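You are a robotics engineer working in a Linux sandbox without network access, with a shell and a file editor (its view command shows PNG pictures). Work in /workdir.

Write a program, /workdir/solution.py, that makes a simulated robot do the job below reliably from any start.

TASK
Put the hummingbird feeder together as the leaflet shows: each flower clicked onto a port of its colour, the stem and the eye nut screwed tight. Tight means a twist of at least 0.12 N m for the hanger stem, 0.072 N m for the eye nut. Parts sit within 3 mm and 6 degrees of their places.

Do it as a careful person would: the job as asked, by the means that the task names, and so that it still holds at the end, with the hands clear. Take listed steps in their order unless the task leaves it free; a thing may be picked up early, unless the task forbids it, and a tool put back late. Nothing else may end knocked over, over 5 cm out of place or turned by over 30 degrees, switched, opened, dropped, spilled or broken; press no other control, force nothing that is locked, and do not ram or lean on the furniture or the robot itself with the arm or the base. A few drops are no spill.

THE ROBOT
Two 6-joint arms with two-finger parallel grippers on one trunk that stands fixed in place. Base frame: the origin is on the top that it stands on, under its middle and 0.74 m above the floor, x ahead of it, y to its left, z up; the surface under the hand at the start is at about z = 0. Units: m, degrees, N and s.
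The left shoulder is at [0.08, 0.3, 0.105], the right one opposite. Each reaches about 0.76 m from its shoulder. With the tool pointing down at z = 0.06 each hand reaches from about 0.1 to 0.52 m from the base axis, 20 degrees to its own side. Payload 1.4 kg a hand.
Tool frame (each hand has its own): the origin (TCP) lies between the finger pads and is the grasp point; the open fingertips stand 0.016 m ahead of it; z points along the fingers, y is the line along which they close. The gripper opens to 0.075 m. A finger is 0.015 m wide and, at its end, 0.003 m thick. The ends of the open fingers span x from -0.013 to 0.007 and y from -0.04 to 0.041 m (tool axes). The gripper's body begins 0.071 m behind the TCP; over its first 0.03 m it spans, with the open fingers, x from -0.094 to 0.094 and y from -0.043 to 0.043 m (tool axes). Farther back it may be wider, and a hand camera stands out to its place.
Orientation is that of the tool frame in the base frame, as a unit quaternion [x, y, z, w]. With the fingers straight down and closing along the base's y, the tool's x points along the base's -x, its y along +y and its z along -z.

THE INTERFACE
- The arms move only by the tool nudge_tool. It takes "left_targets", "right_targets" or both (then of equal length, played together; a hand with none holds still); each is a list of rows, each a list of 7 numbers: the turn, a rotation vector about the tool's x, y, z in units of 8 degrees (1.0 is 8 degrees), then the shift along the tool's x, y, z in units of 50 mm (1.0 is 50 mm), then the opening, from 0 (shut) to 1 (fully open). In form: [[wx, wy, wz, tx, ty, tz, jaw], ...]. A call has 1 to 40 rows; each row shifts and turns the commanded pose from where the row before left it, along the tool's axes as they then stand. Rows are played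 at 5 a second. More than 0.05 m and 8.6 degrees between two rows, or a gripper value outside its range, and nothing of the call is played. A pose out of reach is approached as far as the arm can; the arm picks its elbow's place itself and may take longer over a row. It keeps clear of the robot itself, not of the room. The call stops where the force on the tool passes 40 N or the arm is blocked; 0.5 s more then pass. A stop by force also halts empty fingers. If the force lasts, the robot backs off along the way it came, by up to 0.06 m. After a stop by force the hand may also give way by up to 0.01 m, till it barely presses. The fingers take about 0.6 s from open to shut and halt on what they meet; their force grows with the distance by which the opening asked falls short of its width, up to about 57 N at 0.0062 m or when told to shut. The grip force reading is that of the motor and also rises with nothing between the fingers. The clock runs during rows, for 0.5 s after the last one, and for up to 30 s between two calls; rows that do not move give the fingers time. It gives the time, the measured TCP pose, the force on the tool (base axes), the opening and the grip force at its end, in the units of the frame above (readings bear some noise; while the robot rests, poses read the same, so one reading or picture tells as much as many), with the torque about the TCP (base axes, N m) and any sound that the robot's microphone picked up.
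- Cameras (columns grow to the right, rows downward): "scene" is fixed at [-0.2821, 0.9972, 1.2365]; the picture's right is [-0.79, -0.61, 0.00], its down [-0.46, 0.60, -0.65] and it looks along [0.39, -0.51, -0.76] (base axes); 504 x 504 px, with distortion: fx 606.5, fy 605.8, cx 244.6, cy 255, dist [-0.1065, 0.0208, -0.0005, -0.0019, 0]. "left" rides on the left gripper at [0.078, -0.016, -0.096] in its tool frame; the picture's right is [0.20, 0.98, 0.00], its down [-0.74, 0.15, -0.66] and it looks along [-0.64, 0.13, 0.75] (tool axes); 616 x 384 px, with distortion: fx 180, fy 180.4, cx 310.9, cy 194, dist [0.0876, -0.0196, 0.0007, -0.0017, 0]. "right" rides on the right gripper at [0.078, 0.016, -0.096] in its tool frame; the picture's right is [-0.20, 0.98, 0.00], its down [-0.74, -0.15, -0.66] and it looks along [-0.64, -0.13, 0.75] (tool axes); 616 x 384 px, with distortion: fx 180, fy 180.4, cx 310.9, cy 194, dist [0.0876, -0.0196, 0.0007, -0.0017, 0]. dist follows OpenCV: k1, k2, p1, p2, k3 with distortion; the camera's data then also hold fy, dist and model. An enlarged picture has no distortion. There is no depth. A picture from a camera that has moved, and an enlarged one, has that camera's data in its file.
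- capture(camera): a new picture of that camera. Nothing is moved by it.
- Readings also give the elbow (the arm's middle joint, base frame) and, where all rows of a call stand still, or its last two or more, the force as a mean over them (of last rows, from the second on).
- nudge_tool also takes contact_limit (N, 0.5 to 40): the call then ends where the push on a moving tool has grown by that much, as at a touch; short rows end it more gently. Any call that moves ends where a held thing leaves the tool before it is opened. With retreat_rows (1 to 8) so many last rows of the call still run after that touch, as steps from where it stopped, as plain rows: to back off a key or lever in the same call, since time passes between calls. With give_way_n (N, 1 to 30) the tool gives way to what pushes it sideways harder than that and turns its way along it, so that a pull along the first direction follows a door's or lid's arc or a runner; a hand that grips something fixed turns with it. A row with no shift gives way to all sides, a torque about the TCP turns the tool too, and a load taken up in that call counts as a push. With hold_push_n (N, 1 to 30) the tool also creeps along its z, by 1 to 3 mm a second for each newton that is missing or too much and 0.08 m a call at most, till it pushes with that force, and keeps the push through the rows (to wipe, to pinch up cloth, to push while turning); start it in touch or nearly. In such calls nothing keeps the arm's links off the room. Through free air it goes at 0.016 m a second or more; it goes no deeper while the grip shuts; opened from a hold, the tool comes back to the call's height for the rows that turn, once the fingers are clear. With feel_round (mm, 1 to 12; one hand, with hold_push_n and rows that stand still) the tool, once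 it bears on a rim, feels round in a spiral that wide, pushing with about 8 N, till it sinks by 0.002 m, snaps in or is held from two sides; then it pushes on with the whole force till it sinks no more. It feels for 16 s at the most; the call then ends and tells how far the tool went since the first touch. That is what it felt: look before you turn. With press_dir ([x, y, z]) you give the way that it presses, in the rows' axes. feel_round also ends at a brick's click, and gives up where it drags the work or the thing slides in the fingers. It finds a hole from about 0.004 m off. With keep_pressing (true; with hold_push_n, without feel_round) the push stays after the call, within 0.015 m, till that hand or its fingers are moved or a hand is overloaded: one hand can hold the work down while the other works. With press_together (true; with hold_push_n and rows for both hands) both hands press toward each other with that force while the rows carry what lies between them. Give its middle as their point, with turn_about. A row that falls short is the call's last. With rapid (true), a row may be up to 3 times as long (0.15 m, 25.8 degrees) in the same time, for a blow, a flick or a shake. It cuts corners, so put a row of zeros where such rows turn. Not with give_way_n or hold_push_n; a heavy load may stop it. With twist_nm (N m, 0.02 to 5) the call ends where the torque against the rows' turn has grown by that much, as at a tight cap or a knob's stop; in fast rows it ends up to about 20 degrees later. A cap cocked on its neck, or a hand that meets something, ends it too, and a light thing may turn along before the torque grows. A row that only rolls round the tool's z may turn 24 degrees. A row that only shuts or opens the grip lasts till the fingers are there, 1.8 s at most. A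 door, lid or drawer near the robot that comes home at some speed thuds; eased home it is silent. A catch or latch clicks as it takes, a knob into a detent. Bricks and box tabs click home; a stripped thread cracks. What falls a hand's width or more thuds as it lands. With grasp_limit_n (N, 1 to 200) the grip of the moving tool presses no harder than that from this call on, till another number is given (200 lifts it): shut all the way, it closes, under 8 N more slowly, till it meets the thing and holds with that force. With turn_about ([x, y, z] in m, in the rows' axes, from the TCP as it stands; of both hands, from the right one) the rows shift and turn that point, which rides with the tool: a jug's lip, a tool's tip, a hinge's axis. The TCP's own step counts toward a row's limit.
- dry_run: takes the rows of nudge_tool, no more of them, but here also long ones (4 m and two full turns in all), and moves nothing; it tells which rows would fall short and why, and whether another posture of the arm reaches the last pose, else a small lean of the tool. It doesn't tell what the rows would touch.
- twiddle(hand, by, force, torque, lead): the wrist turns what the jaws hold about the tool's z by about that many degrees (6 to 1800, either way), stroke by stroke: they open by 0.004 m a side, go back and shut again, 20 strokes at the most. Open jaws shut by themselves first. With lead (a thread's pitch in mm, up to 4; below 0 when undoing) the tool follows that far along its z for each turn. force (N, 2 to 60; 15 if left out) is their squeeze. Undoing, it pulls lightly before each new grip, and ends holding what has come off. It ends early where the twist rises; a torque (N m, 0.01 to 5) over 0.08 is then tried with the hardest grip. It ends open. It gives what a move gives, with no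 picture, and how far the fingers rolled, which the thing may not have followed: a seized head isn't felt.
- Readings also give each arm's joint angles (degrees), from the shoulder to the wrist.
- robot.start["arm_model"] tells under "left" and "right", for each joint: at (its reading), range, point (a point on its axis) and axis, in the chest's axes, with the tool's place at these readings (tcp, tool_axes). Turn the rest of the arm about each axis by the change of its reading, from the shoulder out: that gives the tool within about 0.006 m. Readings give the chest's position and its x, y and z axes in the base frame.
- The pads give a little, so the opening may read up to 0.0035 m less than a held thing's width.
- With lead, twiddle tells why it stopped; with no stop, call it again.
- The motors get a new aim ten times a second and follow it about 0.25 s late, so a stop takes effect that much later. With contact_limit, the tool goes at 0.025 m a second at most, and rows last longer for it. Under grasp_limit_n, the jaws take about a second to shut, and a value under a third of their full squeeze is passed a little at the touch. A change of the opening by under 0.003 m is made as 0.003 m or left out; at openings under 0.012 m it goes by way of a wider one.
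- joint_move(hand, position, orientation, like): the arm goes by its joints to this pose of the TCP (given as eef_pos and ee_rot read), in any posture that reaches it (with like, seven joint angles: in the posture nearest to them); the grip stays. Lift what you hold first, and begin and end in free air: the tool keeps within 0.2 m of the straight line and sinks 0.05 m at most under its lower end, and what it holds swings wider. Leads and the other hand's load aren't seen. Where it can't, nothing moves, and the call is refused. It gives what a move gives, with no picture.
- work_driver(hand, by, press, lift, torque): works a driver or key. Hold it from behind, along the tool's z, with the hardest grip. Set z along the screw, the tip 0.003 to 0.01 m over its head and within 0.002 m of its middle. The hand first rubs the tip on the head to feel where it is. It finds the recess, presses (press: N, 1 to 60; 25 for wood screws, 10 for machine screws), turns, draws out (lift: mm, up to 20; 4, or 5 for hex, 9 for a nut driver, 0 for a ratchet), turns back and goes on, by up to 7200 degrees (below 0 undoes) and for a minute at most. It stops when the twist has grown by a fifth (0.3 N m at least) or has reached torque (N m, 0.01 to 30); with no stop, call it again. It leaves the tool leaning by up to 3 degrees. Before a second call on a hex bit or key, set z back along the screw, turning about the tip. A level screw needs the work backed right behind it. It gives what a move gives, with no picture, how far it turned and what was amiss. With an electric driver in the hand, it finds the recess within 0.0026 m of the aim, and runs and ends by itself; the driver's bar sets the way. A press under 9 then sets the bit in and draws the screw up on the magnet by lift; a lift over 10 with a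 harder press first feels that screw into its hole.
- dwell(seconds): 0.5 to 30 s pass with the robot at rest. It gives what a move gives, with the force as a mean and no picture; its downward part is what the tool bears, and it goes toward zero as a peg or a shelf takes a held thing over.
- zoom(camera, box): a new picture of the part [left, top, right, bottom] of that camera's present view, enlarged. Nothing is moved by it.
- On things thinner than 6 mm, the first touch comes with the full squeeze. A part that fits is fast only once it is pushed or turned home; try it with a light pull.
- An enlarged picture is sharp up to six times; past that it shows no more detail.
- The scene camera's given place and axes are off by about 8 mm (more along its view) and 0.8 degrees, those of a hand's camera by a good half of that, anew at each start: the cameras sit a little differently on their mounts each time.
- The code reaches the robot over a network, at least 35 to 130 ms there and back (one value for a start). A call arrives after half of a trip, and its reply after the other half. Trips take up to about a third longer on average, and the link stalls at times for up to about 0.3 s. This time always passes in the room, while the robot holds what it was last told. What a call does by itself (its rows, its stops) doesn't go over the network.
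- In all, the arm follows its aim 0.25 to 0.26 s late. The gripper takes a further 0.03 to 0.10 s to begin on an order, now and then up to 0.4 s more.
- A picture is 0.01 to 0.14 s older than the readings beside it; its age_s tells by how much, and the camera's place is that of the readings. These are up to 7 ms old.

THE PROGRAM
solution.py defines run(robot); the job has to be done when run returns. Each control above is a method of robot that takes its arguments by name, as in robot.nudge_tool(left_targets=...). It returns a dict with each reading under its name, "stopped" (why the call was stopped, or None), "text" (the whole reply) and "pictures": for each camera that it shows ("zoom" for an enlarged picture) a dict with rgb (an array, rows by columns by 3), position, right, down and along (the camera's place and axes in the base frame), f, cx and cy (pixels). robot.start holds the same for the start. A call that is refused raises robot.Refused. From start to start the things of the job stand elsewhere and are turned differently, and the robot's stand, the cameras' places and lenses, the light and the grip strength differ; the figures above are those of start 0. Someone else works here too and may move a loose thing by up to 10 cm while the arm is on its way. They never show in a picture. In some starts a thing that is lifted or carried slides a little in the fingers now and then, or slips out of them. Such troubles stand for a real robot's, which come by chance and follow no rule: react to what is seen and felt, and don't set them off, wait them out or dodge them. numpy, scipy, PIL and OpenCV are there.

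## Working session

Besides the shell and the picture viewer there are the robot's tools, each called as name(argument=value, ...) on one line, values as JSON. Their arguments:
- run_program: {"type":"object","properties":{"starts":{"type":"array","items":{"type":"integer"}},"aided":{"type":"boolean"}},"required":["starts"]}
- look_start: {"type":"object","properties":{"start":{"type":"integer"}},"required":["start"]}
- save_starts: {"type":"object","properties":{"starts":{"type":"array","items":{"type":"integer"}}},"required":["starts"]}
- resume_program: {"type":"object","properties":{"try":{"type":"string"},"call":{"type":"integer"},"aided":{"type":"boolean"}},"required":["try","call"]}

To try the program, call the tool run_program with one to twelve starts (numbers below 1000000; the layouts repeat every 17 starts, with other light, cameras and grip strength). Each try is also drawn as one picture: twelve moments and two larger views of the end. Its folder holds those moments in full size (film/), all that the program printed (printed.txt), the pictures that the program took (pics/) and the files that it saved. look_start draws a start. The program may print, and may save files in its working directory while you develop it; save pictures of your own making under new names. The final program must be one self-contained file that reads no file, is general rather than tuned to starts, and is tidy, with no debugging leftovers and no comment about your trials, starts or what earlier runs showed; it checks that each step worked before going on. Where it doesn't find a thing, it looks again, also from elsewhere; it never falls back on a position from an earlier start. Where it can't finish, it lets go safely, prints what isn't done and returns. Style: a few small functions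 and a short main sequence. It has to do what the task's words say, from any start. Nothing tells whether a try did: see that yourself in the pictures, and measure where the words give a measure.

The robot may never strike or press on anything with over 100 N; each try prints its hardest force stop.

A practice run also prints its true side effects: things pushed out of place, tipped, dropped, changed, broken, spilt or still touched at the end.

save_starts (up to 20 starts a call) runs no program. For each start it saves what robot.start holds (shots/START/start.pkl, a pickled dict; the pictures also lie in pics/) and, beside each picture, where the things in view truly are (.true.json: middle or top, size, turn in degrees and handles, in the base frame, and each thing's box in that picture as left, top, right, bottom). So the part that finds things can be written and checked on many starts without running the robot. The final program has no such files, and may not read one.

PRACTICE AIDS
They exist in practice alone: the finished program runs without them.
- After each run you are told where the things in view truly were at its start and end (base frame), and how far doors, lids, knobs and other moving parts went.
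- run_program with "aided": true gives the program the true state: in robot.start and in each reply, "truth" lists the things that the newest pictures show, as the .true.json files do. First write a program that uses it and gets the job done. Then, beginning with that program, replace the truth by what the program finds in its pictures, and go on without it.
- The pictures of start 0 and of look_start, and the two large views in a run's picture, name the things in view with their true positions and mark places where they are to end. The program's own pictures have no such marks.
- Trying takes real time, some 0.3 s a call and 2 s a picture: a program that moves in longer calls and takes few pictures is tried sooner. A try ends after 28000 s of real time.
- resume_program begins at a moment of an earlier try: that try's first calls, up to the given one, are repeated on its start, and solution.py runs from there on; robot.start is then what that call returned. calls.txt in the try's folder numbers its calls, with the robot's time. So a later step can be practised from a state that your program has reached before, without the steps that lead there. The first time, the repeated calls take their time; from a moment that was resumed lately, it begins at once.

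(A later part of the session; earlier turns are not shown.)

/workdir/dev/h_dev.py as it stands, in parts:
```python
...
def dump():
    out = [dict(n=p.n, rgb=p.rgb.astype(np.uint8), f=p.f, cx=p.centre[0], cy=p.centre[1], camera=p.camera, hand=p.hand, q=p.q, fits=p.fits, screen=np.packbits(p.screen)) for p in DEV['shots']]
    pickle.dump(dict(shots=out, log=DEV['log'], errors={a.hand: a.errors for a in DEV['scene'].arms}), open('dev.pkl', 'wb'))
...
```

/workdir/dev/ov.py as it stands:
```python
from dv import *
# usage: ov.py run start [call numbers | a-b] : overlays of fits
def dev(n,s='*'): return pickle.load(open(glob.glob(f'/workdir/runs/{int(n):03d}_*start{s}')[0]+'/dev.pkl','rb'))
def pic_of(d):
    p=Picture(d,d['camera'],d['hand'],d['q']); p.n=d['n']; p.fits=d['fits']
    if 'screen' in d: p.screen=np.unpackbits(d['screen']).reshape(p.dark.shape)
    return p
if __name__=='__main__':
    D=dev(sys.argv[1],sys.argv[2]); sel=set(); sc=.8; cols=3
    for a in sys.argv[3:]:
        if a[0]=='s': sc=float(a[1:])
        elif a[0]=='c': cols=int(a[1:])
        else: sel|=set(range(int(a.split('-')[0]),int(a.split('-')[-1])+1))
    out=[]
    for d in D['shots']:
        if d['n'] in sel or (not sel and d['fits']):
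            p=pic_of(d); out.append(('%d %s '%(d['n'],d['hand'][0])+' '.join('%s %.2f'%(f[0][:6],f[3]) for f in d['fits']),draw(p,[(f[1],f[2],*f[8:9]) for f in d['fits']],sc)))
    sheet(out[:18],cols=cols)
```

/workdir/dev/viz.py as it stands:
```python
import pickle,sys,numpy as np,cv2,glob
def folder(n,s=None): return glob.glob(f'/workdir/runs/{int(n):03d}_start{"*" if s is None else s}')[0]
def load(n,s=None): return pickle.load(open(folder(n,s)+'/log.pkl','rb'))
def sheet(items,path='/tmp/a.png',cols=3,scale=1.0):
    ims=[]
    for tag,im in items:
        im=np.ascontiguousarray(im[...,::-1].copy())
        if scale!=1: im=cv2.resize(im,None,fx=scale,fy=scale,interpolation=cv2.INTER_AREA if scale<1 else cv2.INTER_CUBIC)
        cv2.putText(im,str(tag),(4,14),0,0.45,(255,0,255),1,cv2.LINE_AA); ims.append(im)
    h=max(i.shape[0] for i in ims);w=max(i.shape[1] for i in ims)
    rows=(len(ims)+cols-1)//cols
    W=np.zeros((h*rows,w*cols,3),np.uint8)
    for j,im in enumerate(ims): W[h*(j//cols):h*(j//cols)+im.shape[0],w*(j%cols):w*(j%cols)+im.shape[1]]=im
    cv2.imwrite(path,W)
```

run_program(starts=[12,9,10])

```text
start 12: the simulator could not run this start; take another

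start 9: the program did not end by itself; ended at 833 s after 624 calls; force stops 1, the hardest at 40 N; side effects: none; picture: runs/021_start9/film.png
truly, at the start (base frame, m): nectar basin middle [0.304, -0.192, 0.042], turned -92.0 degrees; perch ring middle [0.26, 0.026, 0.006], turned 83.0 degrees; feeder cover middle [0.294, -0.401, 0.011], turned -76.0 degrees; sealing ring middle [0.176, 0.238, 0.004], turned 22.0 degrees; rain guard middle [0.524, -0.335, 0.014], turned 99.0 degrees; ant moat middle [0.469, -0.53, 0.013], turned 43.0 degrees; yellow feeding flower middle [0.129, -0.469, 0.006], turned -29.0 degrees; white feeding flower middle [0.315, -0.61, 0.006], turned -117.0 degrees; yellow feeding flower middle [0.394, -0.613, 0.006], turned 153.0 degrees; white feeding flower middle [0.027, -0.61, 0.006], turned 121.0 degrees; yellow feeding flower middle [0.303, -0.542, 0.006], turned -93.0 degrees; white feeding flower middle [0.122, -0.619, 0.006], turned 170.0 degrees; hanger stem middle [0.487, 0.229, 0.061], turned -56.0 degrees; eye nut middle [0.277, 0.287, 0.013], turned -5.0 degrees; leaflet middle [0.63, 0.039, 0.133], turned -87.0 degrees
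truly, at the end (base frame, m): nectar basin middle [0.239, 0.027, 0.042], turned -60.0 degrees; perch ring middle [0.239, 0.027, 0.036], turned 66.0 degrees; feeder cover middle [0.24, 0.027, 0.053], turned -12.0 degrees; rain guard middle [0.526, -0.337, 0.014], turned 104.0 degrees; ant moat middle [0.469, -0.53, 0.013], turned 43.0 degrees; yellow feeding flower middle [0.201, 0.062, 0.054], turned 113.0 degrees; white feeding flower middle [0.19, 0.011, 0.054], turned -76.0 degrees; yellow feeding flower middle [0.29, 0.043, 0.054], turned -153.0 degrees; white feeding flower middle [0.251, 0.079, 0.054], turned 171.0 degrees; yellow feeding flower middle [0.229, -0.025, 0.054], turned -16.0 degrees; white feeding flower middle [0.279, -0.009, 0.054], turned -107.0 degrees; hanger stem middle [0.239, 0.027, 0.132], turned -153.0 degrees; eye nut middle [0.277, 0.287, 0.013], turned -5.0 degrees; leaflet middle [0.63, 0.039, 0.133], turned -87.0 degrees
 [ 1.5  1.9 54.6] tilt [-0.5 -0.3] F [0.3, -1.6, 1.1]
[582 772s]   ~ nudge_tool None stops so far: 1, the hardest at 40 N
[582 772s] tap [ 0.8  1.5 42.5] tilt [0.5 0.8] F [0.8, -1.5, -0.6]
[583 775s]   ~ nudge_tool None stops so far: 1, the hardest at 40 N
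[584 777s]   ~ nudge_tool None stops so far: 1, the hardest at 40 N
[585 778s]   ~ nudge_tool None stops so far: 1, the hardest at 40 N
[587 780s]   ~ nudge_tool None stops so far: 1, the hardest at 40 N
[588 781s]   ~ nudge_tool None stops so far: 1, the hardest at 40 N
[590 783s]   ~ nudge_tool None stops so far: 1, the hardest at 40 N
[591 785s]   ~ nudge_tool None stops so far: 1, the hardest at 40 N
[592 786s]   ~ nudge_tool None stops so far: 1, the hardest at 40 N
[594 788s]   ~ nudge_tool None stops so far: 1, the hardest at 40 N
[595 789s]   ~ nudge_tool None stops so far: 1, the hardest at 40 N
[597 791s]   ~ nudge_tool None stops so far: 1, the hardest at 40 N
[598 792s]   ~ nudge_tool None stops so far: 1, the hardest at 40 N
[599 794s]   ~ nudge_tool None stops so far: 1, the hardest at 40 N
[601 795s]   ~ nudge_tool None stops so far: 1, the hardest at 40 N
[602 796s]   ~ nudge_tool None stops so far: 1, the hardest at 40 N
[604 798s]   ~ nudge_tool None stops so far: 1, the hardest at 40 N
[605 799s]   ~ nudge_tool None stops so far: 1, the hardest at 40 N
[605 799s] aligned [-0.7  2.9] [-0.3  1.9 53.3] tilt [ 0.9 -1.5] F [-2.6, -2.4, -0.3]
[606 801s]   ~ nudge_tool None stops so far: 1, the hardest at 40 N
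[606 801s] tap [-0.5  1.8 45.9] tilt [ 1.4 -1.5] F [-0.3, -0.1, 2.5]
[607 804s]   ~ nudge_tool None stops so far: 1, the hardest at 40 N
[608 806s]   ~ nudge_tool None stops so far: 1, the hardest at 40 N
[609 807s]   ~ nudge_tool None stops so far: 1, the hardest at 40 N
[611 809s]   ~ nudge_tool None stops so far: 1, the hardest at 40 N
[612 810s]   ~ nudge_tool None stops so far: 1, the hardest at 40 N
[614 812s]   ~ nudge_tool None stops so far: 1, the hardest at 40 N
[615 814s]   ~ nudge_tool None stops so far: 1, the hardest at 40 N
[615 814s] FAILED: out of the right arm's reach
[616 820s]   ~ nudge_tool None stops so far: 1, the hardest at 40 N
[617 821s]   ~ nudge_tool None stops so far: 1, the hardest at 40 N
[618 823s]   ~ nudge_tool None stops so far: 1, the hardest at 40 N
[619 825s]   ~ nudge_tool None stops so far: 1, the hardest at 40 N
[621 826s]   ~ nudge_tool None stops so far: 1, the hardest at 40 N
[623 831s]   ~ nudge_tool None stops so far: 1, the hardest at 40 N

start 10: the program did not end by itself; ended at 2519 s after 1717 calls; force stops 0; side effects: hfeed guard is still touched; picture: runs/021_start10/film.png
truly, at the start (base frame, m): nectar basin middle [0.262, 0.205, 0.042], turned -78.0 degrees; perch ring middle [0.353, 0.449, 0.006], turned 89.0 degrees; feeder cover middle [0.162, -0.01, 0.011], turned 164.0 degrees; sealing ring middle [0.064, 0.458, 0.004], turned 47.0 degrees; rain guard middle [0.451, 0.094, 0.014], turned -170.0 degrees; ant moat middle [0.517, -0.073, 0.013], turned 41.0 degrees; yellow feeding flower middle [0.186, -0.252, 0.006], turned -49.0 degrees; white feeding flower middle [0.128, -0.147, 0.006], turned 161.0 degrees; yellow feeding flower middle [0.444, -0.178, 0.006], turned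 127.0 degrees; white feeding flower middle [0.247, -0.154, 0.006], turned 95.0 degrees; yellow feeding flower middle [0.34, -0.28, 0.006], turned 80.0 degrees; white feeding flower middle [0.254, -0.204, 0.006], turned 21.0 degrees; hanger stem middle [0.467, 0.587, 0.061], turned -74.0 degrees; eye nut middle [0.26, 0.6, 0.013], turned 61.0 degrees; leaflet middle [0.64, 0.389, 0.133], turned -90.0 degrees; notched upright middle [0.365, -0.715, 0.043], turned -82.0 degrees
truly, at the end (base frame, m): nectar basin middle [0.242, 0.011, 0.042], turned -91.0 degrees; perch ring middle [0.242, 0.012, 0.036], turned 8.0 degrees; feeder cover middle [0.242, 0.012, 0.053], turned -169.0 degrees; sealing ring middle [0.242, 0.012, 0.068], turned -117.0 degrees; rain guard middle [0.242, 0.013, 0.193], turned 107.0 degrees; ant moat middle [0.517, -0.073, 0.013], turned 41.0 degrees; yellow feeding flower middle [0.202, -0.023, 0.054], turned -104.0 degrees; white feeding flower middle [0.253, -0.04, 0.054], turned 180.0 degrees; yellow feeding flower middle [0.232, 0.064, 0.054], turned 57.0 degrees; white feeding flower middle [0.192, 0.029, 0.054], turned 84.0 degrees; yellow feeding flower middle [0.292, -0.005, 0.054], turned 48.0 degrees; white feeding flower middle [0.282, 0.047, 0.054], turned 129.0 degrees; hanger stem middle [0.242, 0.011, 0.132], turned 153.0 degrees; eye nut middle [0.26, 0.6, 0.013], turned 61.0 degrees; green treat drum middle [0.255, -0.725, 0.019], turned -83.0 degrees; notched upright middle [0.365, -0.715, 0.043], turned -82.0 degrees
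3.0 degrees)
[1571 2307s] aligned [3. 0.] [ 2.7 -0.7 55.9] tilt [-0.2  0.3] F [-4.1, 3.1, -2.4]
[1572 2309s] tap [ 3.1 -1.6 55.4] tilt [-0.6  1. ] F [-2.8, 2.5, 5.2]
[1572 2309s] FAILED: out of the left arm's reach
[1588 2340s] bring left [-55.   9. -20. -10.  -3.  -6.] lean 24 w 22.5
[1595 2350s] aligned [0. 0.] [-0.8 -0.2 56.3] tilt [-2.2 -0.8] F [1.3, -2.3, 5.8]
[1596 2352s] tap [-0.2 -0.2 55.9] tilt [-3.6  0. ] F [-0.6, 0.0, 9.4]
[1611 2371s] aligned [0. 0.] [-1.  -0.  56.4] tilt [0.  0.1] F [0.3, -1.3, 8.2]
[1612 2373s] tap [-0.6 -0.5 55.7] tilt [-1.6  1.2] F [-0.8, 1.3, 12.6]
[1627 2392s] aligned [1.6 0. ] [ 1.6 -0.6 53.1] tilt [-0.1  0.1] F [-1.3, -1.3, 1.8]
[1628 2394s] tap [ 1.3 -0.6 44.3] tilt [ 0.6 -0.1] F [-1.0, -1.5, 1.3]
[1651 2426s] aligned [0.5 1.5] [ 0.   1.7 56.6] tilt [ 0.4 -0.3] F [-3.6, 3.2, -0.9]
[1652 2428s] tap [ 0.7  1.  56.3] tilt [ 0.8 -0.4] F [-4.4, 3.5, 4.5]
[1667 2448s] aligned [-1.3  0.9] [-1.1  0.6 56.2] tilt [ 0.2 -0.3] F [-4.2, 3.4, -1.0]
[1668 2450s] tap [-0.6 -0.1 55.7] tilt [ 0.8 -0. ] F [-5.2, 4.2, 3.7]
[1690 2478s] aligned [-1.3 -0.9] [-1.  -1.9 54. ] tilt [-2.2 -1. ] F [-0.4, 0.0, 2.3]
[1691 2480s] tap [-0.5 -1.3 43.7] tilt [-1.5 -1.8] F [0.8, -0.6, 2.1]
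[1700 2494s] aligned [ 0.5 -1.5] [ 0.9 -1.8 53.3] tilt [-0.2  0.3] F [-2.7, -0.4, 1.1]
[1701 2496s] tap [ 0.5 -1.7 44.7] tilt [0.4 0.1] F [0.2, -0.9, 1.3]
[1711 2512s]   ~ nudge_tool None left hand out of reach, approached as far as the arm can: row 4 (row 4: joint 4 at its end (1 is at the shoulder); short by 0.004 m and 0.0 degrees)
[1717 2519s] FAILED: out of the left arm's reach
n steps
    persist(scene,*st); DEV.pop('seat',None); checkpoint(scene,str(k+1),st[0].__name__+' '+(st[1].name if st[1:] else ''))
    ~~~~~~~^^^^^^^^^^^
  File "solution.py", line 1317, in persist
    raise trouble
  File "solution.py", line 1314, in persist
    return step(scene, *details)
  File "solution.py", line 1236, in mount
    set_on(scene, arm, seat)
    ~~~~~~^^^^^^^^^^^^^^^^^^
  File "solution.py", line 1385, in g
    r = f(*a, **k)
  File "solution.py", line 1198, in set_on
    align(scene, arm, seat, aside)
    ~~~~~^^^^^^^^^^^^^^^^^^^^^^^^^
  File "solution.py", line 1385, in g
    r = f(*a, **k)
  File "solution.py", line 1174, in align
    slide(arm, T)
    ~~~~~^^^^^^^^
  File "solution.py", line 1385, in g
    r = f(*a, **k)
  File "solution.py", line 640, in slide
    raise Failed("out of the %s arm's reach" % arm.hand)
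<run_path>.Failed: out of the left arm's reach
```

```bash
cd /workdir/dev; free -m; ls -la ../runs/021_start9 ../runs/021_start10 | grep -v ck_; grep -v 'None stops so far' ../runs/021_start9/printed.txt | cut -c1-190 | head -90
```

```text
               total        used        free      shared  buff/cache   available
Mem:            3984         254        3819          13          69        3730
Swap:              0           0           0
../runs/021_start10:
total 145352
drwxr-xr-x  4 agent agent      4096 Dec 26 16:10 .
drwxr-xr-x 33 agent agent      4096 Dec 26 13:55 ..
-rw-r--r--  1 agent agent     38506 Jan  1  1970 calls.txt
-rw-r--r--  1 agent agent 145997360 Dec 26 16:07 dev.pkl
drwxr-xr-x  2 agent agent      4096 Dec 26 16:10 film
-rw-r--r--  1 agent agent   1228559 Jan  1  1970 film.png
drwxr-xr-x  2 agent agent     36864 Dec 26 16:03 pics
-rw-r--r--  1 agent agent     21255 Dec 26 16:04 printed.txt
-rw-r--r--  1 agent agent     68149 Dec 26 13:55 solution.py

../runs/021_start9:
total 2696
drwxr-xr-x  4 agent agent    4096 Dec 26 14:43 .
drwxr-xr-x 33 agent agent    4096 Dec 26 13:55 ..
-rw-r--r--  1 agent agent   13135 Jan  1  1970 calls.txt
drwxr-xr-x  2 agent agent    4096 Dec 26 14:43 film
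-rw-r--r--  1 agent agent 1189448 Jan  1  1970 film.png
drwxr-xr-x  2 agent agent   16384 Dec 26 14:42 pics
-rw-r--r--  1 agent agent   30280 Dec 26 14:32 printed.txt
-rw-r--r--  1 agent agent   68149 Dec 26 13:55 solution.py
[34 27s] survey 14
[34 27s] CK 0 
[45 67s] bring right [  2.   5.  22. -29.   0.   4.] lean 1 w 4.1
[59 81s] aligned [0. 0.] [-0.1 -0.7 14.1] tilt [ 0.3 -0.5] F [-0.1, 1.1, 0.9]
[60 83s] tap [ 0.7 -0.   6.4] tilt [ 0.1 -0.4] F [-0.6, 0.6, 2.0]
[61 84s] seated [-0.   1.2  0.9] tilt [ 0.2 -0.3] F [0.5, -0.8, 6.4]
[64 88s] CK 1 mount perch ring
[75 102s] bring right [ 23.   7.   9. -18.   0.  -9.] lean 0 w 26.6
[77 103s] look basin False [ 303.2 -195.4   -0.3] tilt [0.1 0.2]
[80 106s] look basin False [ 303.2 -195.4   -0.3] tilt [0.1 0.2]
[84 110s] look basin False [ 303.2 -195.4   -0.3] tilt [0.1 0.2]
[87 113s] look basin False [ 303.2 -195.4   -0.3] tilt [0.1 0.2]
[89 116s] aligned [0. 0.] [ 0.4  0.5 44.5] tilt [ 0.2 -0.3] F [-0.5, 0.3, 0.3]
[90 117s] tap [ 0.7 -0.1 35.3] tilt [-0.  -0.2] F [-0.7, 0.1, 0.5]
[91 120s] seated [0.  1.  0.4] tilt [-0.1 -0. ] F [2.7, -0.6, 7.8]
[94 123s] CK 2 mount cover
[106 138s] CK 3 centre_feeder 
[119 159s] bring right [ 71.  30. -15. -17.   0.   2.] lean 0 w 26.0
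[133 174s] aligned [0. 0.] [-0.1  0.3  9.7] tilt [ 0.3 -0.4] F [-0.4, -0.9, 1.7]
[134 176s] tap [-0.2  0.3  5.9] tilt [ 0.2 -0.2] F [0.4, 3.8, 6.7]
[135 178s]   ~ nudge_tool None heard: snap
[136 179s] click True [-0.3 -0.4 -0.4] tilt [ 0. -0.] F [-0.9, -0.8, 2.1]
[136 179s] seated [-0.3 -0.4 -0.4] tilt [ 0. -0.] F [-0.9, -0.8, 2.1]
[139 182s] CK 4 mount yellow flower
[151 201s] bring right [ 56.  21.  -2. -20.   0.  -5.] lean 1 w 26.3
[158 208s] aligned [0. 0.] [0.5 0.  9. ] tilt [ 0.1 -0.4] F [-0.9, -0.1, 1.7]
[159 210s] tap [0.6 0.  4.6] tilt [-0.  -0.1] F [1.5, 2.6, 7.2]
[161 213s]   ~ nudge_tool stopped in row 5 (right hand): the force on the tool passed its limit at 40 N (the readings are from after the stop); the commanded pose is now the measured one hea
[162 215s] click True [ 0.3  0.2 -1. ] tilt [ 0.1 -0.3] F [0.0, 1.9, 2.3]
[162 215s] seated [ 0.3  0.2 -1. ] tilt [ 0.1 -0.3] F [0.0, 1.9, 2.3]
[165 217s] CK 5 mount yellow flower
[180 239s] bring right [ 59.  26. -10. -34.  -1.  -5.] lean 16 w 26.2
[187 247s] aligned [0. 0.] [-0.5 -0.6  9.4] tilt [-0.5 -2.2] F [2.9, 4.7, 1.2]
[188 248s] tap [ 0.2 -0.2  5.4] tilt [-1.3 -2.5] F [2.1, 4.9, 3.7]
[190 252s]   ~ nudge_tool None heard: snap | stops so far: 1, the hardest at 40 N
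[191 254s] click True [ 0.2 -0.2 -1.1] tilt [-1.4 -2.6] F [0.1, -0.1, -2.1]
[191 254s] seated [ 0.2 -0.2 -1.1] tilt [-1.4 -2.6] F [0.1, -0.1, -2.1]
[194 256s] CK 6 mount yellow flower
[207 277s] bring right [ 66.  20.   0. -22.  -1.  -5.] lean 1 w 26.2
[214 285s] aligned [0. 0.] [-0.7 -0.4  9.2] tilt [ 0.3 -0.2] F [-1.3, -1.7, 0.6]
[215 286s] tap [-0.8 -0.3  6.9] tilt [ 0.2 -0.1] F [1.0, 1.2, 6.6]
[217 289s]   ~ nudge_tool None heard: snap | stops so far: 1, the hardest at 40 N
[218 291s] click True [-0.9 -0.5  0.5] tilt [0.4 0. ] F [-0.9, -1.4, 2.7]
[218 291s] seated [-0.9 -0.5  0.5] tilt [0.4 0. ] F [-0.9, -1.4, 2.7]
[221 294s] CK 7 mount white flower
[230 307s] held 0.55 width 26.2 [ 0.7  0.8 18.1] tilt [0.1 0.1]
[232 313s] bring right [ 51.  34. -20. -16.  -0. -20.] lean 1 w 26.2
[234 315s] held 0.56 width 26.2 [ 1.   0.6 18.1] tilt [-0.3 -1.3]
[239 321s] aligned [0. 0.] [-0.2  0.5  9.4] tilt [ 0.  -0.5] F [-0.1, 1.1, 1.4]
[240 323s] tap [-0.3  0.6  5.1] tilt [ 0.1 -0.4] F [0.8, 1.0, 5.3]
[242 326s]   ~ nudge_tool None heard: snap | stops so far: 1, the hardest at 40 N
[243 328s] click True [-1.2  0.5 -1.1] tilt [ 0.5 -0.4] F [-3.3, -3.0, -0.4]
[243 328s] seated [-1.2  0.5 -1.1] tilt [ 0.5 -0.4] F [-3.3, -3.0, -0.4]
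[246 331s] CK 8 mount white flower
[256 346s] held 0.54 width 26.2 [ 2.   0.7 18.4] tilt [0.  0.2]
[258 353s] bring right [ 61.  33. -19. -16.   0. -77.] lean 1 w 26.2
[272 368s] aligned [0. 0.] [ 0.2 -0.1  9.6] tilt [0.3 0.1] F [-0.9, -1.5, 1.4]
[273 370s] tap [0.1 0.7 5.8] tilt [0.2 0.1] F [2.8, 1.6, 7.6]
[275 373s]   ~ nudge_tool None heard: snap | stops so far: 1, the hardest at 40 N
[276 375s] click True [-0.2  0.4 -0.3] tilt [0.2 0.1] F [0.1, -1.9, 3.1]
[276 375s] seated [-0.2  0.4 -0.3] tilt [0.2 0.1] F [0.1, -1.9, 3.1]
[279 377s] CK 9 mount white flower
[291 396s] bring left [-56.  24. -12.  -9.  -0.  -6.] lean 0 w 21.6
[298 403s] aligned [0. 0.] [ 0.1  0.6 22.6] tilt [ 0.1 -0.2] F [-1.0, -0.7, 2.7]
[299 405s] tap [ 0.1 -0.9 13.6] tilt [0.1 0.2] F [-1.1, -1.6, 1.9]
[300 407s] seated [ 0.1 -0.2 -1.4] tilt [0.4 0. ] F [0.1, -1.6, 6.1]
[303 410s] CK 10 mount sealing ring
[314 424s] bring left [-55.  10.  -8. -15.   0.  -6.] lean 15 w 20.7
[321 431s] aligned [0. 0.] [ 0.5  0.  14.4] tilt [-0.2 -0.1] F [-0.2, -0.1, 1.5]
[322 432s] tap [-0.1  0.8  5.9] tilt [ 0.  -0.4] F [-0.1, -0.5, 2.3]
[323 434s] seated [-0.6  0.2  5.6] tilt [0.3 0.6] F [1.4, -3.7, 4.5]
[326 436s] CK 11 mount hanger stem
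[415 579s] twist True 16 0.22 149.9
[417 581s] CK 12 screw hanger stem
[430 602s] bring right [ 62.  14. -27. -12.  -1.  -4.] lean 24 w 22.3
[437 610s] aligned [0. 0.] [-0.1 -0.6 55.8] tilt [ 0.5 -0.6] F [0.2, 1.0, 7.5]
[438 611s] tap [ 0.  -0.1 55.2] tilt [-0.5 -1.1] F [-0.6, -0.6, 12.6]
[460 635s] aligned [0. 0.] [-0.7 -0.7 56. ] tilt [0.7 0.6] F [-1.1, -4.5, -1.6]
[461 637s] tap [-0.8 -0.3 55.6] tilt [1.2 1. ] F [-1.8, -4.8, 3.2]
[483 660s] aligned [1.6 0. ] [ 5.6  2.2 56. ] tilt [ 1.2 -1. ] F [-2.9, -4.0, -2.0]
[484 662s] tap [ 5.5  2.6 55.4] tilt [ 1.2 -0.9] F [-3.7, -5.6, 1.1]
[492 670s] aligned [0.5 1.5] [ 0.9  1.8 54.1] tilt [0.9 0.3] F [-1.7, -5.6, -3.8]
[493 672s] tap [ 0.6  2.1 44.7] tilt [2.  1.8] F [-1.9, -5.6, -4.4]
[516 698s] aligned [-1.3  0.9] [ 0.8 -1.8 56.3] tilt [1.5 0.6] F [-2.7, -3.4, -0.8]
[517 700s] tap [ 0.9 -1.5 55.6] tilt [2. 1.] F [-2.7, -4.8, 2.4]
[539 722s] aligned [-1.3 -0.9] [ 0.5  1.7 53. ] tilt [0.8 0.3] F [-1.0, -4.1, -3.0]
[540 724s] tap [ 0.4  1.8 47.3] tilt [1.6 1.1] F [-0.9, -3.2, -1.3]
[549 735s] aligned [ 0.5 -1.5] [ 0.5 -2.3 56. ] tilt [ 1.3 -1.8] F [0.1, 0.4, 4.4]
[550 737s] tap [ 0.5 -2.2 55.5] tilt [ 0.7 -2.5] F [-1.4, 0.2, 10.8]
[565 753s] aligned [3. 0.] [ 2.4 -0.7 56.3] tilt [-1.2 -1.4] F [2.0, 3.4, 4.5]
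```

```bash
cd /workdir/runs; head -5 021_start10/calls.txt; ls --full-time 021_start10/pics | grep png | awk '{print $7,$9}' | awk 'NR%22==1' | cut -c1-8,19- | tr '\n' ' '; echo; ls --full-time 021_start9/pics | grep png | awk '{print $7,$9}' | awk 'NR%15==1' | cut -c1-8,19- | tr '\n' ' '; echo; ls 021_start10/pics | grep -c png; ps aux --sort=-%cpu | head -5; nproc; du -sh /workdir/runs; df -h /workdir | tail -1; grep -v 'None stops so far' 021_start10/printed.txt | cut -c1-150 | sed -n '1,75p' | grep -v 'seated\|CK'
```

```text
1 1.8 s nudge_tool
2 5.2 s nudge_tool
3 5.4 s zoom
4 5.5 s zoom
5 8.2 s nudge_tool
00:00:00 000_left.png 00:00:00 033_zoom.png 00:00:00 100_zoom.png 00:00:00 1090_zoom.png 00:00:00 1170_zoom.png 00:00:00 1247_zoom.png 00:00:00 1328_zoom.png 00:00:00 1404_zoom.png 00:00:00 1490_zoom.png 00:00:00 1566_zoom.png 00:00:00 1648_zoom.png 00:00:00 1720_zoom.png 00:00:00 196_zoom.png 00:00:00 307_zoom.png 00:00:00 462_zoom.png 00:00:00 567_zoom.png 00:00:00 672_zoom.png 00:00:00 796_zoom.png 00:00:00 888_zoom.png 00:00:00 973_zoom.png 
00:00:00 000_left.png 00:00:00 022_zoom.png 00:00:00 053_zoom.png 00:00:00 113_zoom.png 00:00:00 177_zoom.png 00:00:00 236_zoom.png 00:00:00 293_zoom.png 00:00:00 351_zoom.png 00:00:00 462_zoom.png 00:00:00 518_zoom.png 00:00:00 579_zoom.png 00:00:00 643_zoom.png 
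424
USER       PID %CPU %MEM    VSZ   RSS TTY      STAT START   TIME COMMAND
root        51  5.8  0.0      0     0 ?        S    11:45  15:26 [kswapd0]
root         1  0.4  0.3  65380 13180 ?        S<Ll 11:45   1:05 /process_api --firecracker-init --addr 0.0.0.0:2024 --max-ws-buffer-size 32768 --block-local-connections --log-vsock-port 5002 --control-vsock-port 5001 --listen-vsock-port 2024 --tcp-readiness-only --auth-required
root       353  0.2  0.0      0     0 ?        I<   11:45   0:32 [kworker/1:1H-kblockd]
2
1.1G	/workdir/runs
/dev/vda        252G  2.5G   79G   4% /
[34 29s] survey 14
[47 76s] bring left [-49.  -2.  31. -24.  -1.  -6.] lean 1 w 4.0
[54 83s] aligned [0. 0.] [-0.1 -1.  15. ] tilt [-0.4 -0.4] F [2.1, -1.3, 0.3]
[55 85s] tap [-0.7  0.7  6.6] tilt [-0.2 -0.4] F [2.4, -2.0, -0.2]
[70 103s] bring left [-24.   1.  15. -14.  -1.   1.] lean 1 w 26.7
[77 110s] aligned [0. 0.] [ 0.7 -0.1 43.4] tilt [-0.2 -0.3] F [0.3, -0.4, 0.7]
[78 112s] tap [-0.4 -0.  36.1] tilt [-0. -0.] F [0.3, 0.4, 0.3]
[106 151s] bring right [ 63.  19.   0. -20.  -2.   5.] lean 1 w 26.2
[120 166s] aligned [0. 0.] [ 0.6 -0.5 10.3] tilt [ 0.2 -0.2] F [-0.4, -1.3, 0.8]
[121 168s] tap [0.  0.2 5.7] tilt [ 0.1 -0.1] F [-0.8, 0.3, 5.0]
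[123 171s]   ~ nudge_tool None heard: snap
[124 173s] click True [-0.  -0.2 -1.1] tilt [0.2 0.2] F [-0.7, -0.4, 2.3]
[139 192s] bring right [ 62.  33. -20. -14.  -2. -53.] lean 1 w 26.2
[146 200s] aligned [0. 0.] [ 0.1 -0.8 10. ] tilt [-0.3 -0.1] F [3.0, 6.6, 0.5]
[147 201s] tap [-0.1 -0.2  5.2] tilt [-0.5 -0.3] F [2.4, 5.3, 2.8]
[150 206s]   ~ nudge_tool None heard: snap
[151 208s] click True [-0.1 -0.8 -2.1] tilt [-0.8 -0.3] F [0.4, -1.3, -2.4]
[167 229s] bring right [ 50.  33. -21. -13.  -1. -52.] lean 0 w 26.2
[174 237s] aligned [0. 0.] [-0.1  0.1  9.5] tilt [-0.1 -0.2] F [0.2, 0.8, 1.4]
[175 238s] tap [-0.3  0.5  5.6] tilt [-0.2  0.1] F [0.2, 0.9, 4.1]
[177 242s]   ~ nudge_tool None heard: snap
[178 244s] click True [-0.5  0.1 -1.1] tilt [0.1 0.3] F [-3.3, -3.5, 1.5]
[192 260s] held 0.57 width 26.2 [ 0.1  0.8 18.9] tilt [-0.3 -0.2]
[194 263s] held 0.44 width 26.2 [ 1.4  0.9 18.7] tilt [-0.7 -0.7]
[194 263s] bring right [ 69.  17.   1. -27.  -1.   4.] lean 8 w 26.2
[196 264s] held 0.45 width 26.2 [ 0.5  0.8 18.7] tilt [ 0.3 -2. ]
[201 270s] aligned [0. 0.] [ 0.7  0.4 10.7] tilt [0.4 1.1] F [-1.3, -4.3, -0.8]
[202 272s] tap [0.6 0.  5.7] tilt [0.7 1.9] F [-1.2, -4.9, 1.9]
[204 275s]   ~ nudge_tool None heard: snap
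[205 277s] click True [-0.2 -0.3 -0.4] tilt [1. 3.] F [0.0, -2.8, 2.6]
[219 292s] held 0.50 width 26.2 [ 0.4  0.5 19.7] tilt [ 0.1 -0. ]
[221 296s] bring right [ 54.  25.  -9. -17.  -1.   4.] lean 1 w 26.2
[226 300s] held 0.57 width 26.2 [ 0.5  0.3 19.5] tilt [ 0.3 -0.8]
[228 304s] aligned [0. 0.] [ 0.4  0.1 10.4] tilt [ 0.3 -0.2] F [-1.2, -1.0, 0.4]
[229 305s] tap [1.8 2.1 6.3] tilt [-0.1 -0.6] F [0.9, 1.5, 6.2]
[234 314s] click False [2.4 2.9 0.8] tilt [-0.2 -0.5] F [0.4, -0.9, 3.3]
[237 317s] held 0.51 width 26.2 [-1.9  0.2 19.5] tilt [ 0.5 -1.7]
[240 320s] held 0.45 width 26.2 [-1.2  0.3 19.5] tilt [-0.2 -0.7]
[244 324s] held 0.46 width 26.2 [-1.8  0.1 19.5] tilt [ 0.1 -2. ]
[247 327s] held 0.36 width 26.2 [-1.3 -0.3 19.5] tilt [ 0.  -0.5]
[249 331s] aligned [0. 0.] [0.4 0.1 9.6] tilt [ 0.1 -0.4] F [-1.3, -1.7, 0.4]
[250 332s] tap [0.6 0.4 6.3] tilt [ 0.1 -0.4] F [0.0, 1.8, 3.8]
[255 341s] click False [1.2 0.8 5.9] tilt [-0.1 -0.6] F [0.1, 0.4, 4.6]
[258 344s] held 0.31 width 26.2 [-2.1 -0.4 19.5] tilt [ 0.5 -1.7]
[261 347s] held 0.42 width 26.2 [-1.7  0.2 19.5] tilt [ 0.1 -0.5]
[263 349s] aligned [1.6 0. ] [ 1.5 -0.3 10.2] tilt [-0.1 -0.1] F [0.8, 0.2, 2.3]
[264 351s] tap [ 1.3 -0.4  6.3] tilt [-0.1 -0.1] F [2.8, 2.6, 7.6]
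[269 360s] click False [2.  0.5 5.7] tilt [-0.5 -0.3] F [-1.1, -2.7, 4.7]
[272 363s] held 0.33 width 26.2 [-1.8 -0.1 19.5] tilt [ 0.3 -1.4]
[275 366s] held 0.38 width 26.2 [-1.7  0.5 19.5] tilt [ 0.3 -0.7]
[277 369s] aligned [0.5 1.5] [ 1.1  1.7 10.1] tilt [ 0.3 -0.3] F [0.2, 0.3, 0.2]
[278 371s] tap [0.3 1.3 6.8] tilt [ 0.3 -0.2] F [3.3, 3.9, 9.3]
[283 379s] click False [0.8 1.5 6.1] tilt [-0.2 -0.6] F [-2.1, -2.2, 3.5]
[286 382s] held 0.37 width 26.2 [-2.1 -0.1 19.4] tilt [ 0.5 -1.8]
[289 385s] held 0.38 width 26.2 [-1.8 -0.3 19.4] tilt [-0.1 -0.6]
[291 388s] aligned [-1.3  0.9] [-0.4  1.  10. ] tilt [-0.1  0.1] F [0.0, 0.1, 1.4]
[292 390s] tap [-1.5  1.1  7.8] tilt [0.  0.2] F [3.9, 2.6, 8.7]
[297 399s] click False [-0.8  1.4  6.7] tilt [-1.  -0.2] F [-2.0, -3.6, 5.3]
[300 401s] held 0.47 width 26.2 [-2.2 -0.4 19.4] tilt [ 0.3 -1.2]
[303 404s] held 0.43 width 26.2 [-2.  -0.2 19.4] tilt [ 0.3 -0.8]
[305 408s] aligned [-1.3 -0.9] [-0.7 -0.8  9.2] tilt [ 0.9 -0.3] F [-0.5, 1.0, 0.8]
```

```bash
cd /workdir/dev; grep -v 'None stops so far' ../runs/021_start10/printed.txt | cut -c1-150 | sed -n '76,150p' | grep -v 'seated\|held' | head -48; python3 - <<'EOF'
import pickle,cv2
D=pickle.load(open('/workdir/runs/021_start10/dev.pkl','rb'))
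D['shots']=[s for s in D['shots'] if s['n']<1000]
pickle.dump(D,open('/workdir/runs/021_start10/dev.pkl','wb'))
print([s['n'] for s in D['shots'] if 205<s['n']<250])
EOF
python3 ov.py 21 10 210-241 s0.8 c3
```

```text
[306 409s] tap [-0.3 -0.7  7.7] tilt [ 0.8 -0.4] F [2.2, 2.6, 7.8]
[311 418s] click False [ 0.1 -0.6  7.2] tilt [ 0.3 -1. ] F [-1.7, -1.4, 4.9]
[319 426s] aligned [ 0.5 -1.5] [ 0.  -1.6  7.8] tilt [0.3 0. ] F [0.7, 0.4, 1.4]
[320 428s] tap [ 0.7 -0.8  6.3] tilt [-0.1 -0.2] F [2.2, 1.8, 6.8]
[325 437s] click False [ 1.3 -0.5  5.8] tilt [-0.7 -0.5] F [-0.3, -2.2, 4.6]
[340 453s] aligned [3. 0.] [ 3.3 -0.4  8.5] tilt [ 0.1 -0.1] F [0.3, -0.2, 1.5]
[341 454s] tap [3.1 0.3 5.4] tilt [ 0.1 -0.2] F [1.9, 0.7, 6.5]
[346 463s] click False [3.4 0.5 4.9] tilt [-0.5 -0.4] F [1.1, -0.9, 6.0]
[354 472s] aligned [1.9 2.3] [2.3 2.8 8.9] tilt [-0.1 -0.1] F [1.3, -0.1, 1.5]
[355 473s] tap [1.6 2.4 6.2] tilt [-0.1 -0.1] F [2.3, 0.2, 6.8]
[360 482s] click False [2.7 2.6 5.7] tilt [-0.6 -0.3] F [1.4, -1.8, 6.9]
[368 491s] aligned [-0.7  2.9] [-0.5  3.3  9.7] tilt [ 0.1 -0.2] F [-0.1, 0.4, 0.7]
[369 492s] tap [-1.3  3.   7.7] tilt [ 0.2 -0.1] F [1.7, -0.2, 8.5]
[374 501s] click False [0.1 3.2 6.9] tilt [-0.7 -0.2] F [1.1, -1.5, 7.5]
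[382 510s] aligned [-2.7  1.3] [-2.3  1.5  9.3] tilt [ 0.2 -0.7] F [2.4, 3.8, 1.0]
[383 512s] tap [-2.3  1.6  8.6] tilt [-0.2 -1.1] F [2.0, 3.7, 3.6]
[388 521s] click False [-1.6  1.4  8.1] tilt [-0.9 -1.7] F [-2.2, -0.9, 1.2]
[396 530s] aligned [-2.7 -1.3] [-2.8 -1.   9.8] tilt [0.1 0.1] F [0.2, -0.6, 1.6]
[397 532s] tap [-2.7 -0.8  8. ] tilt [-0.  0.] F [3.8, 1.8, 9.4]
[402 540s] click False [-1.8 -0.7  7.5] tilt [-1.1 -0.4] F [1.2, -0.3, 7.8]
[410 550s] aligned [-0.7 -2.9] [-0.7 -3.3  9.8] tilt [ 1.5 -0.2] F [-1.8, -0.8, 0.2]
[411 552s] tap [-0.4 -2.7  6.7] tilt [ 1.3 -0.3] F [0.6, 1.0, 6.0]
[416 560s] click False [ 0.4 -3.2  6.1] tilt [ 1.  -0.8] F [-1.5, -0.4, 4.6]
[424 569s] aligned [ 1.9 -2.3] [ 2.3 -2.8 11. ] tilt [ 0.1 -0.1] F [0.0, 0.4, 2.2]
[425 570s] tap [ 1.4 -2.5  5.6] tilt [ 0.3 -0. ] F [3.1, 1.0, 7.4]
[430 579s] click False [ 2.2 -2.8  5.4] tilt [-0.4 -0.4] F [-0.5, -2.6, 5.7]
[432 582s] FAILED: the white flower does not go on
[449 605s] bring right [ 54.  26.  -9. -18.  -1.   4.] lean 1 w 26.2
[456 612s] aligned [0. 0.] [-0.1 -0.4 11. ] tilt [-0.7 -0.8] F [3.4, 3.9, 0.5]
[457 614s] tap [-0.3 -0.5  5.9] tilt [-1.1 -1.1] F [2.7, 4.2, 3.9]
[459 617s]   ~ nudge_tool None heard: snap
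[460 619s] click True [-0.8 -0.7 -0.8] tilt [-1.6 -1.3] F [0.1, -1.3, -1.1]
[463 622s] CK 8 mount white flower
[476 639s] bring right [ 56.  34. -22. -13.  -0. -78.] lean 1 w 26.2
[497 663s] aligned [0. 0.] [ 4.8 -1.9 11.2] tilt [ 0.6 -0.6] F [0.0, 0.0, 1.4]
[498 664s] tap [ 3.5 -2.9  6.2] tilt [ 0.9 -0.6] F [3.1, 2.6, 8.3]
[503 673s] click False [ 4.3 -3.9  3.3] tilt [ 0.8 -0.9] F [-0.5, -1.2, 3.8]
[511 682s] aligned [0. 0.] [ 0.2 -0.4 10.3] tilt [ 0. -0.] F [0.1, -1.2, 1.7]
[512 683s] tap [-0.2 -0.6  6.6] tilt [0.2 0.1] F [2.4, 0.5, 7.0]
[517 692s] click False [ 0.1 -0.7  6.1] tilt [-0.2 -0.1] F [0.5, -2.3, 6.4]
[532 708s] aligned [1.6 0. ] [ 0.7 -0.4  6.4] tilt [0.1 0.5] F [-1.2, -2.4, 0.2]
[533 710s] tap [ 0.9 -0.2  6.3] tilt [0.1 0.4] F [2.8, 2.6, 8.1]
[538 719s] click False [ 1.  -0.3  6.1] tilt [-0.3  0. ] F [2.6, 2.0, 7.7]
[546 727s] aligned [0.5 1.5] [0.2 0.7 8.7] tilt [0.1 0.3] F [0.0, -1.2, 0.9]
[547 729s] tap [0.5 1.5 6.6] tilt [-0.   0.2] F [0.7, -1.3, 5.2]Traceback (most recent call last):
  File "<stdin>", line 2, in <module>
EOFError: Ran out of input
Traceback (most recent call last):
  File "/workdir/dev/ov.py", line 9, in <module>
    D=dev(sys.argv[1],sys.argv[2]); sel=set(); sc=.8; cols=3
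  File "/workdir/dev/ov.py", line 3, in dev
    def dev(n,s='*'): return pickle.load(open(glob.glob(f'/workdir/runs/{int(n):03d}_*start{s}')[0]+'/dev.pkl','rb'))
                             ~~~~~~~~~~~^^^^^^^^^^^^^^^^^^^^^^^^^^^^^^^^^^^^^^^^^^^^^^^^^^^^^^^^^^^^^^^^^^^^^^^^^^^^^
EOFError: Ran out of input
```

View /tmp/a.png

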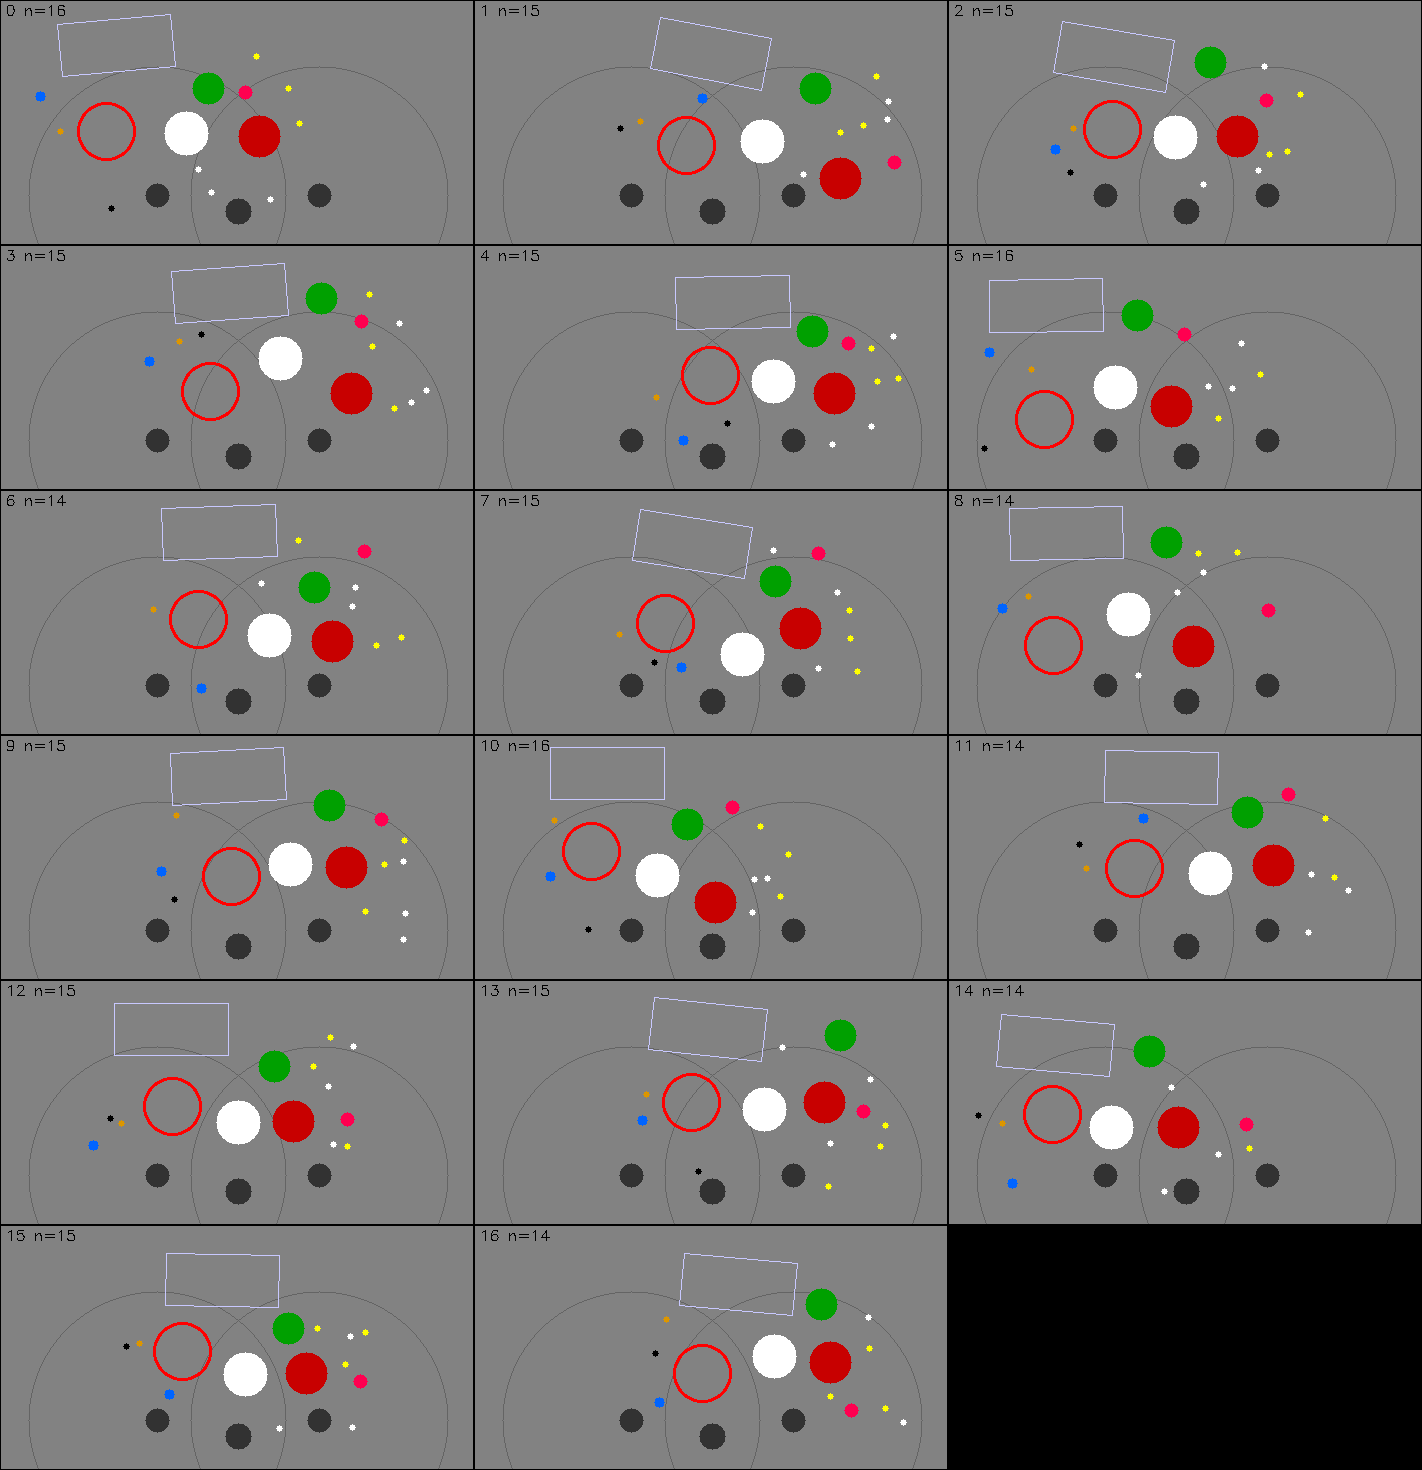

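```bash
cd /workdir/dev; rm ../runs/021_start10/dev.pkl; ls ../runs/021_start10/pics | grep png | sort -n | sed -n '62,75p' | tr '\n' ' '; cat ../runs/021_start10/pics/2[23]?_zoom.json | head -c 500; cat > raw.py <<'EOF'
from viz import *
import os
# raw.py run start a-b [s..] [c..] [k crop]
d=folder(sys.argv[1],sys.argv[2]); sel=[]; sc=.8; cols=3
for a in sys.argv[3:]:
    if a[0]=='s': sc=float(a[1:])
    elif a[0]=='c': cols=int(a[1:])
    else: sel+=range(int(a.split('-')[0]),int(a.split('-')[-1])+1)
sheet([(n,cv2.imread(f)[...,::-1]) for n in sel for f in glob.glob(f'{d}/pics/{n:03d}_zoom.png')][:16],cols=cols,scale=sc)
EOF
python3 raw.py 21 10 212-242
```

```text
184_zoom.png 191_zoom.png 194_zoom.png 196_zoom.png 199_zoom.png 209_zoom.png 211_zoom.png 213_zoom.png 221_zoom.png 223_zoom.png 225_zoom.png 228_zoom.png 238_zoom.png 240_zoom.png {"position": [0.1814, -0.2207, 0.1341], "right": [-0.7127, 0.7015, 0.0013], "down": [0.4625, 0.4685, 0.7527], "along": [0.5275, 0.5371, -0.6583], "f": 907.5, "cx": 314.6, "cy": 241.7, "age_s": 0.109}{"position": [0.1433, -0.0639, 0.176], "right": [-0.8791, 0.4767, 0.0054], "down": [0.3097, 0.5624, 0.7667], "along": [0.3625, 0.6756, -0.642], "f": 346.3, "cx": 405.0, "cy": 316.0, "age_s": 0.136}{"position": [0.1451, -0.0723, 0.1788], "right": [-0.8661, 0.4987, 0.0322], "down": [0.3384, 0.5379, 0.7
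```

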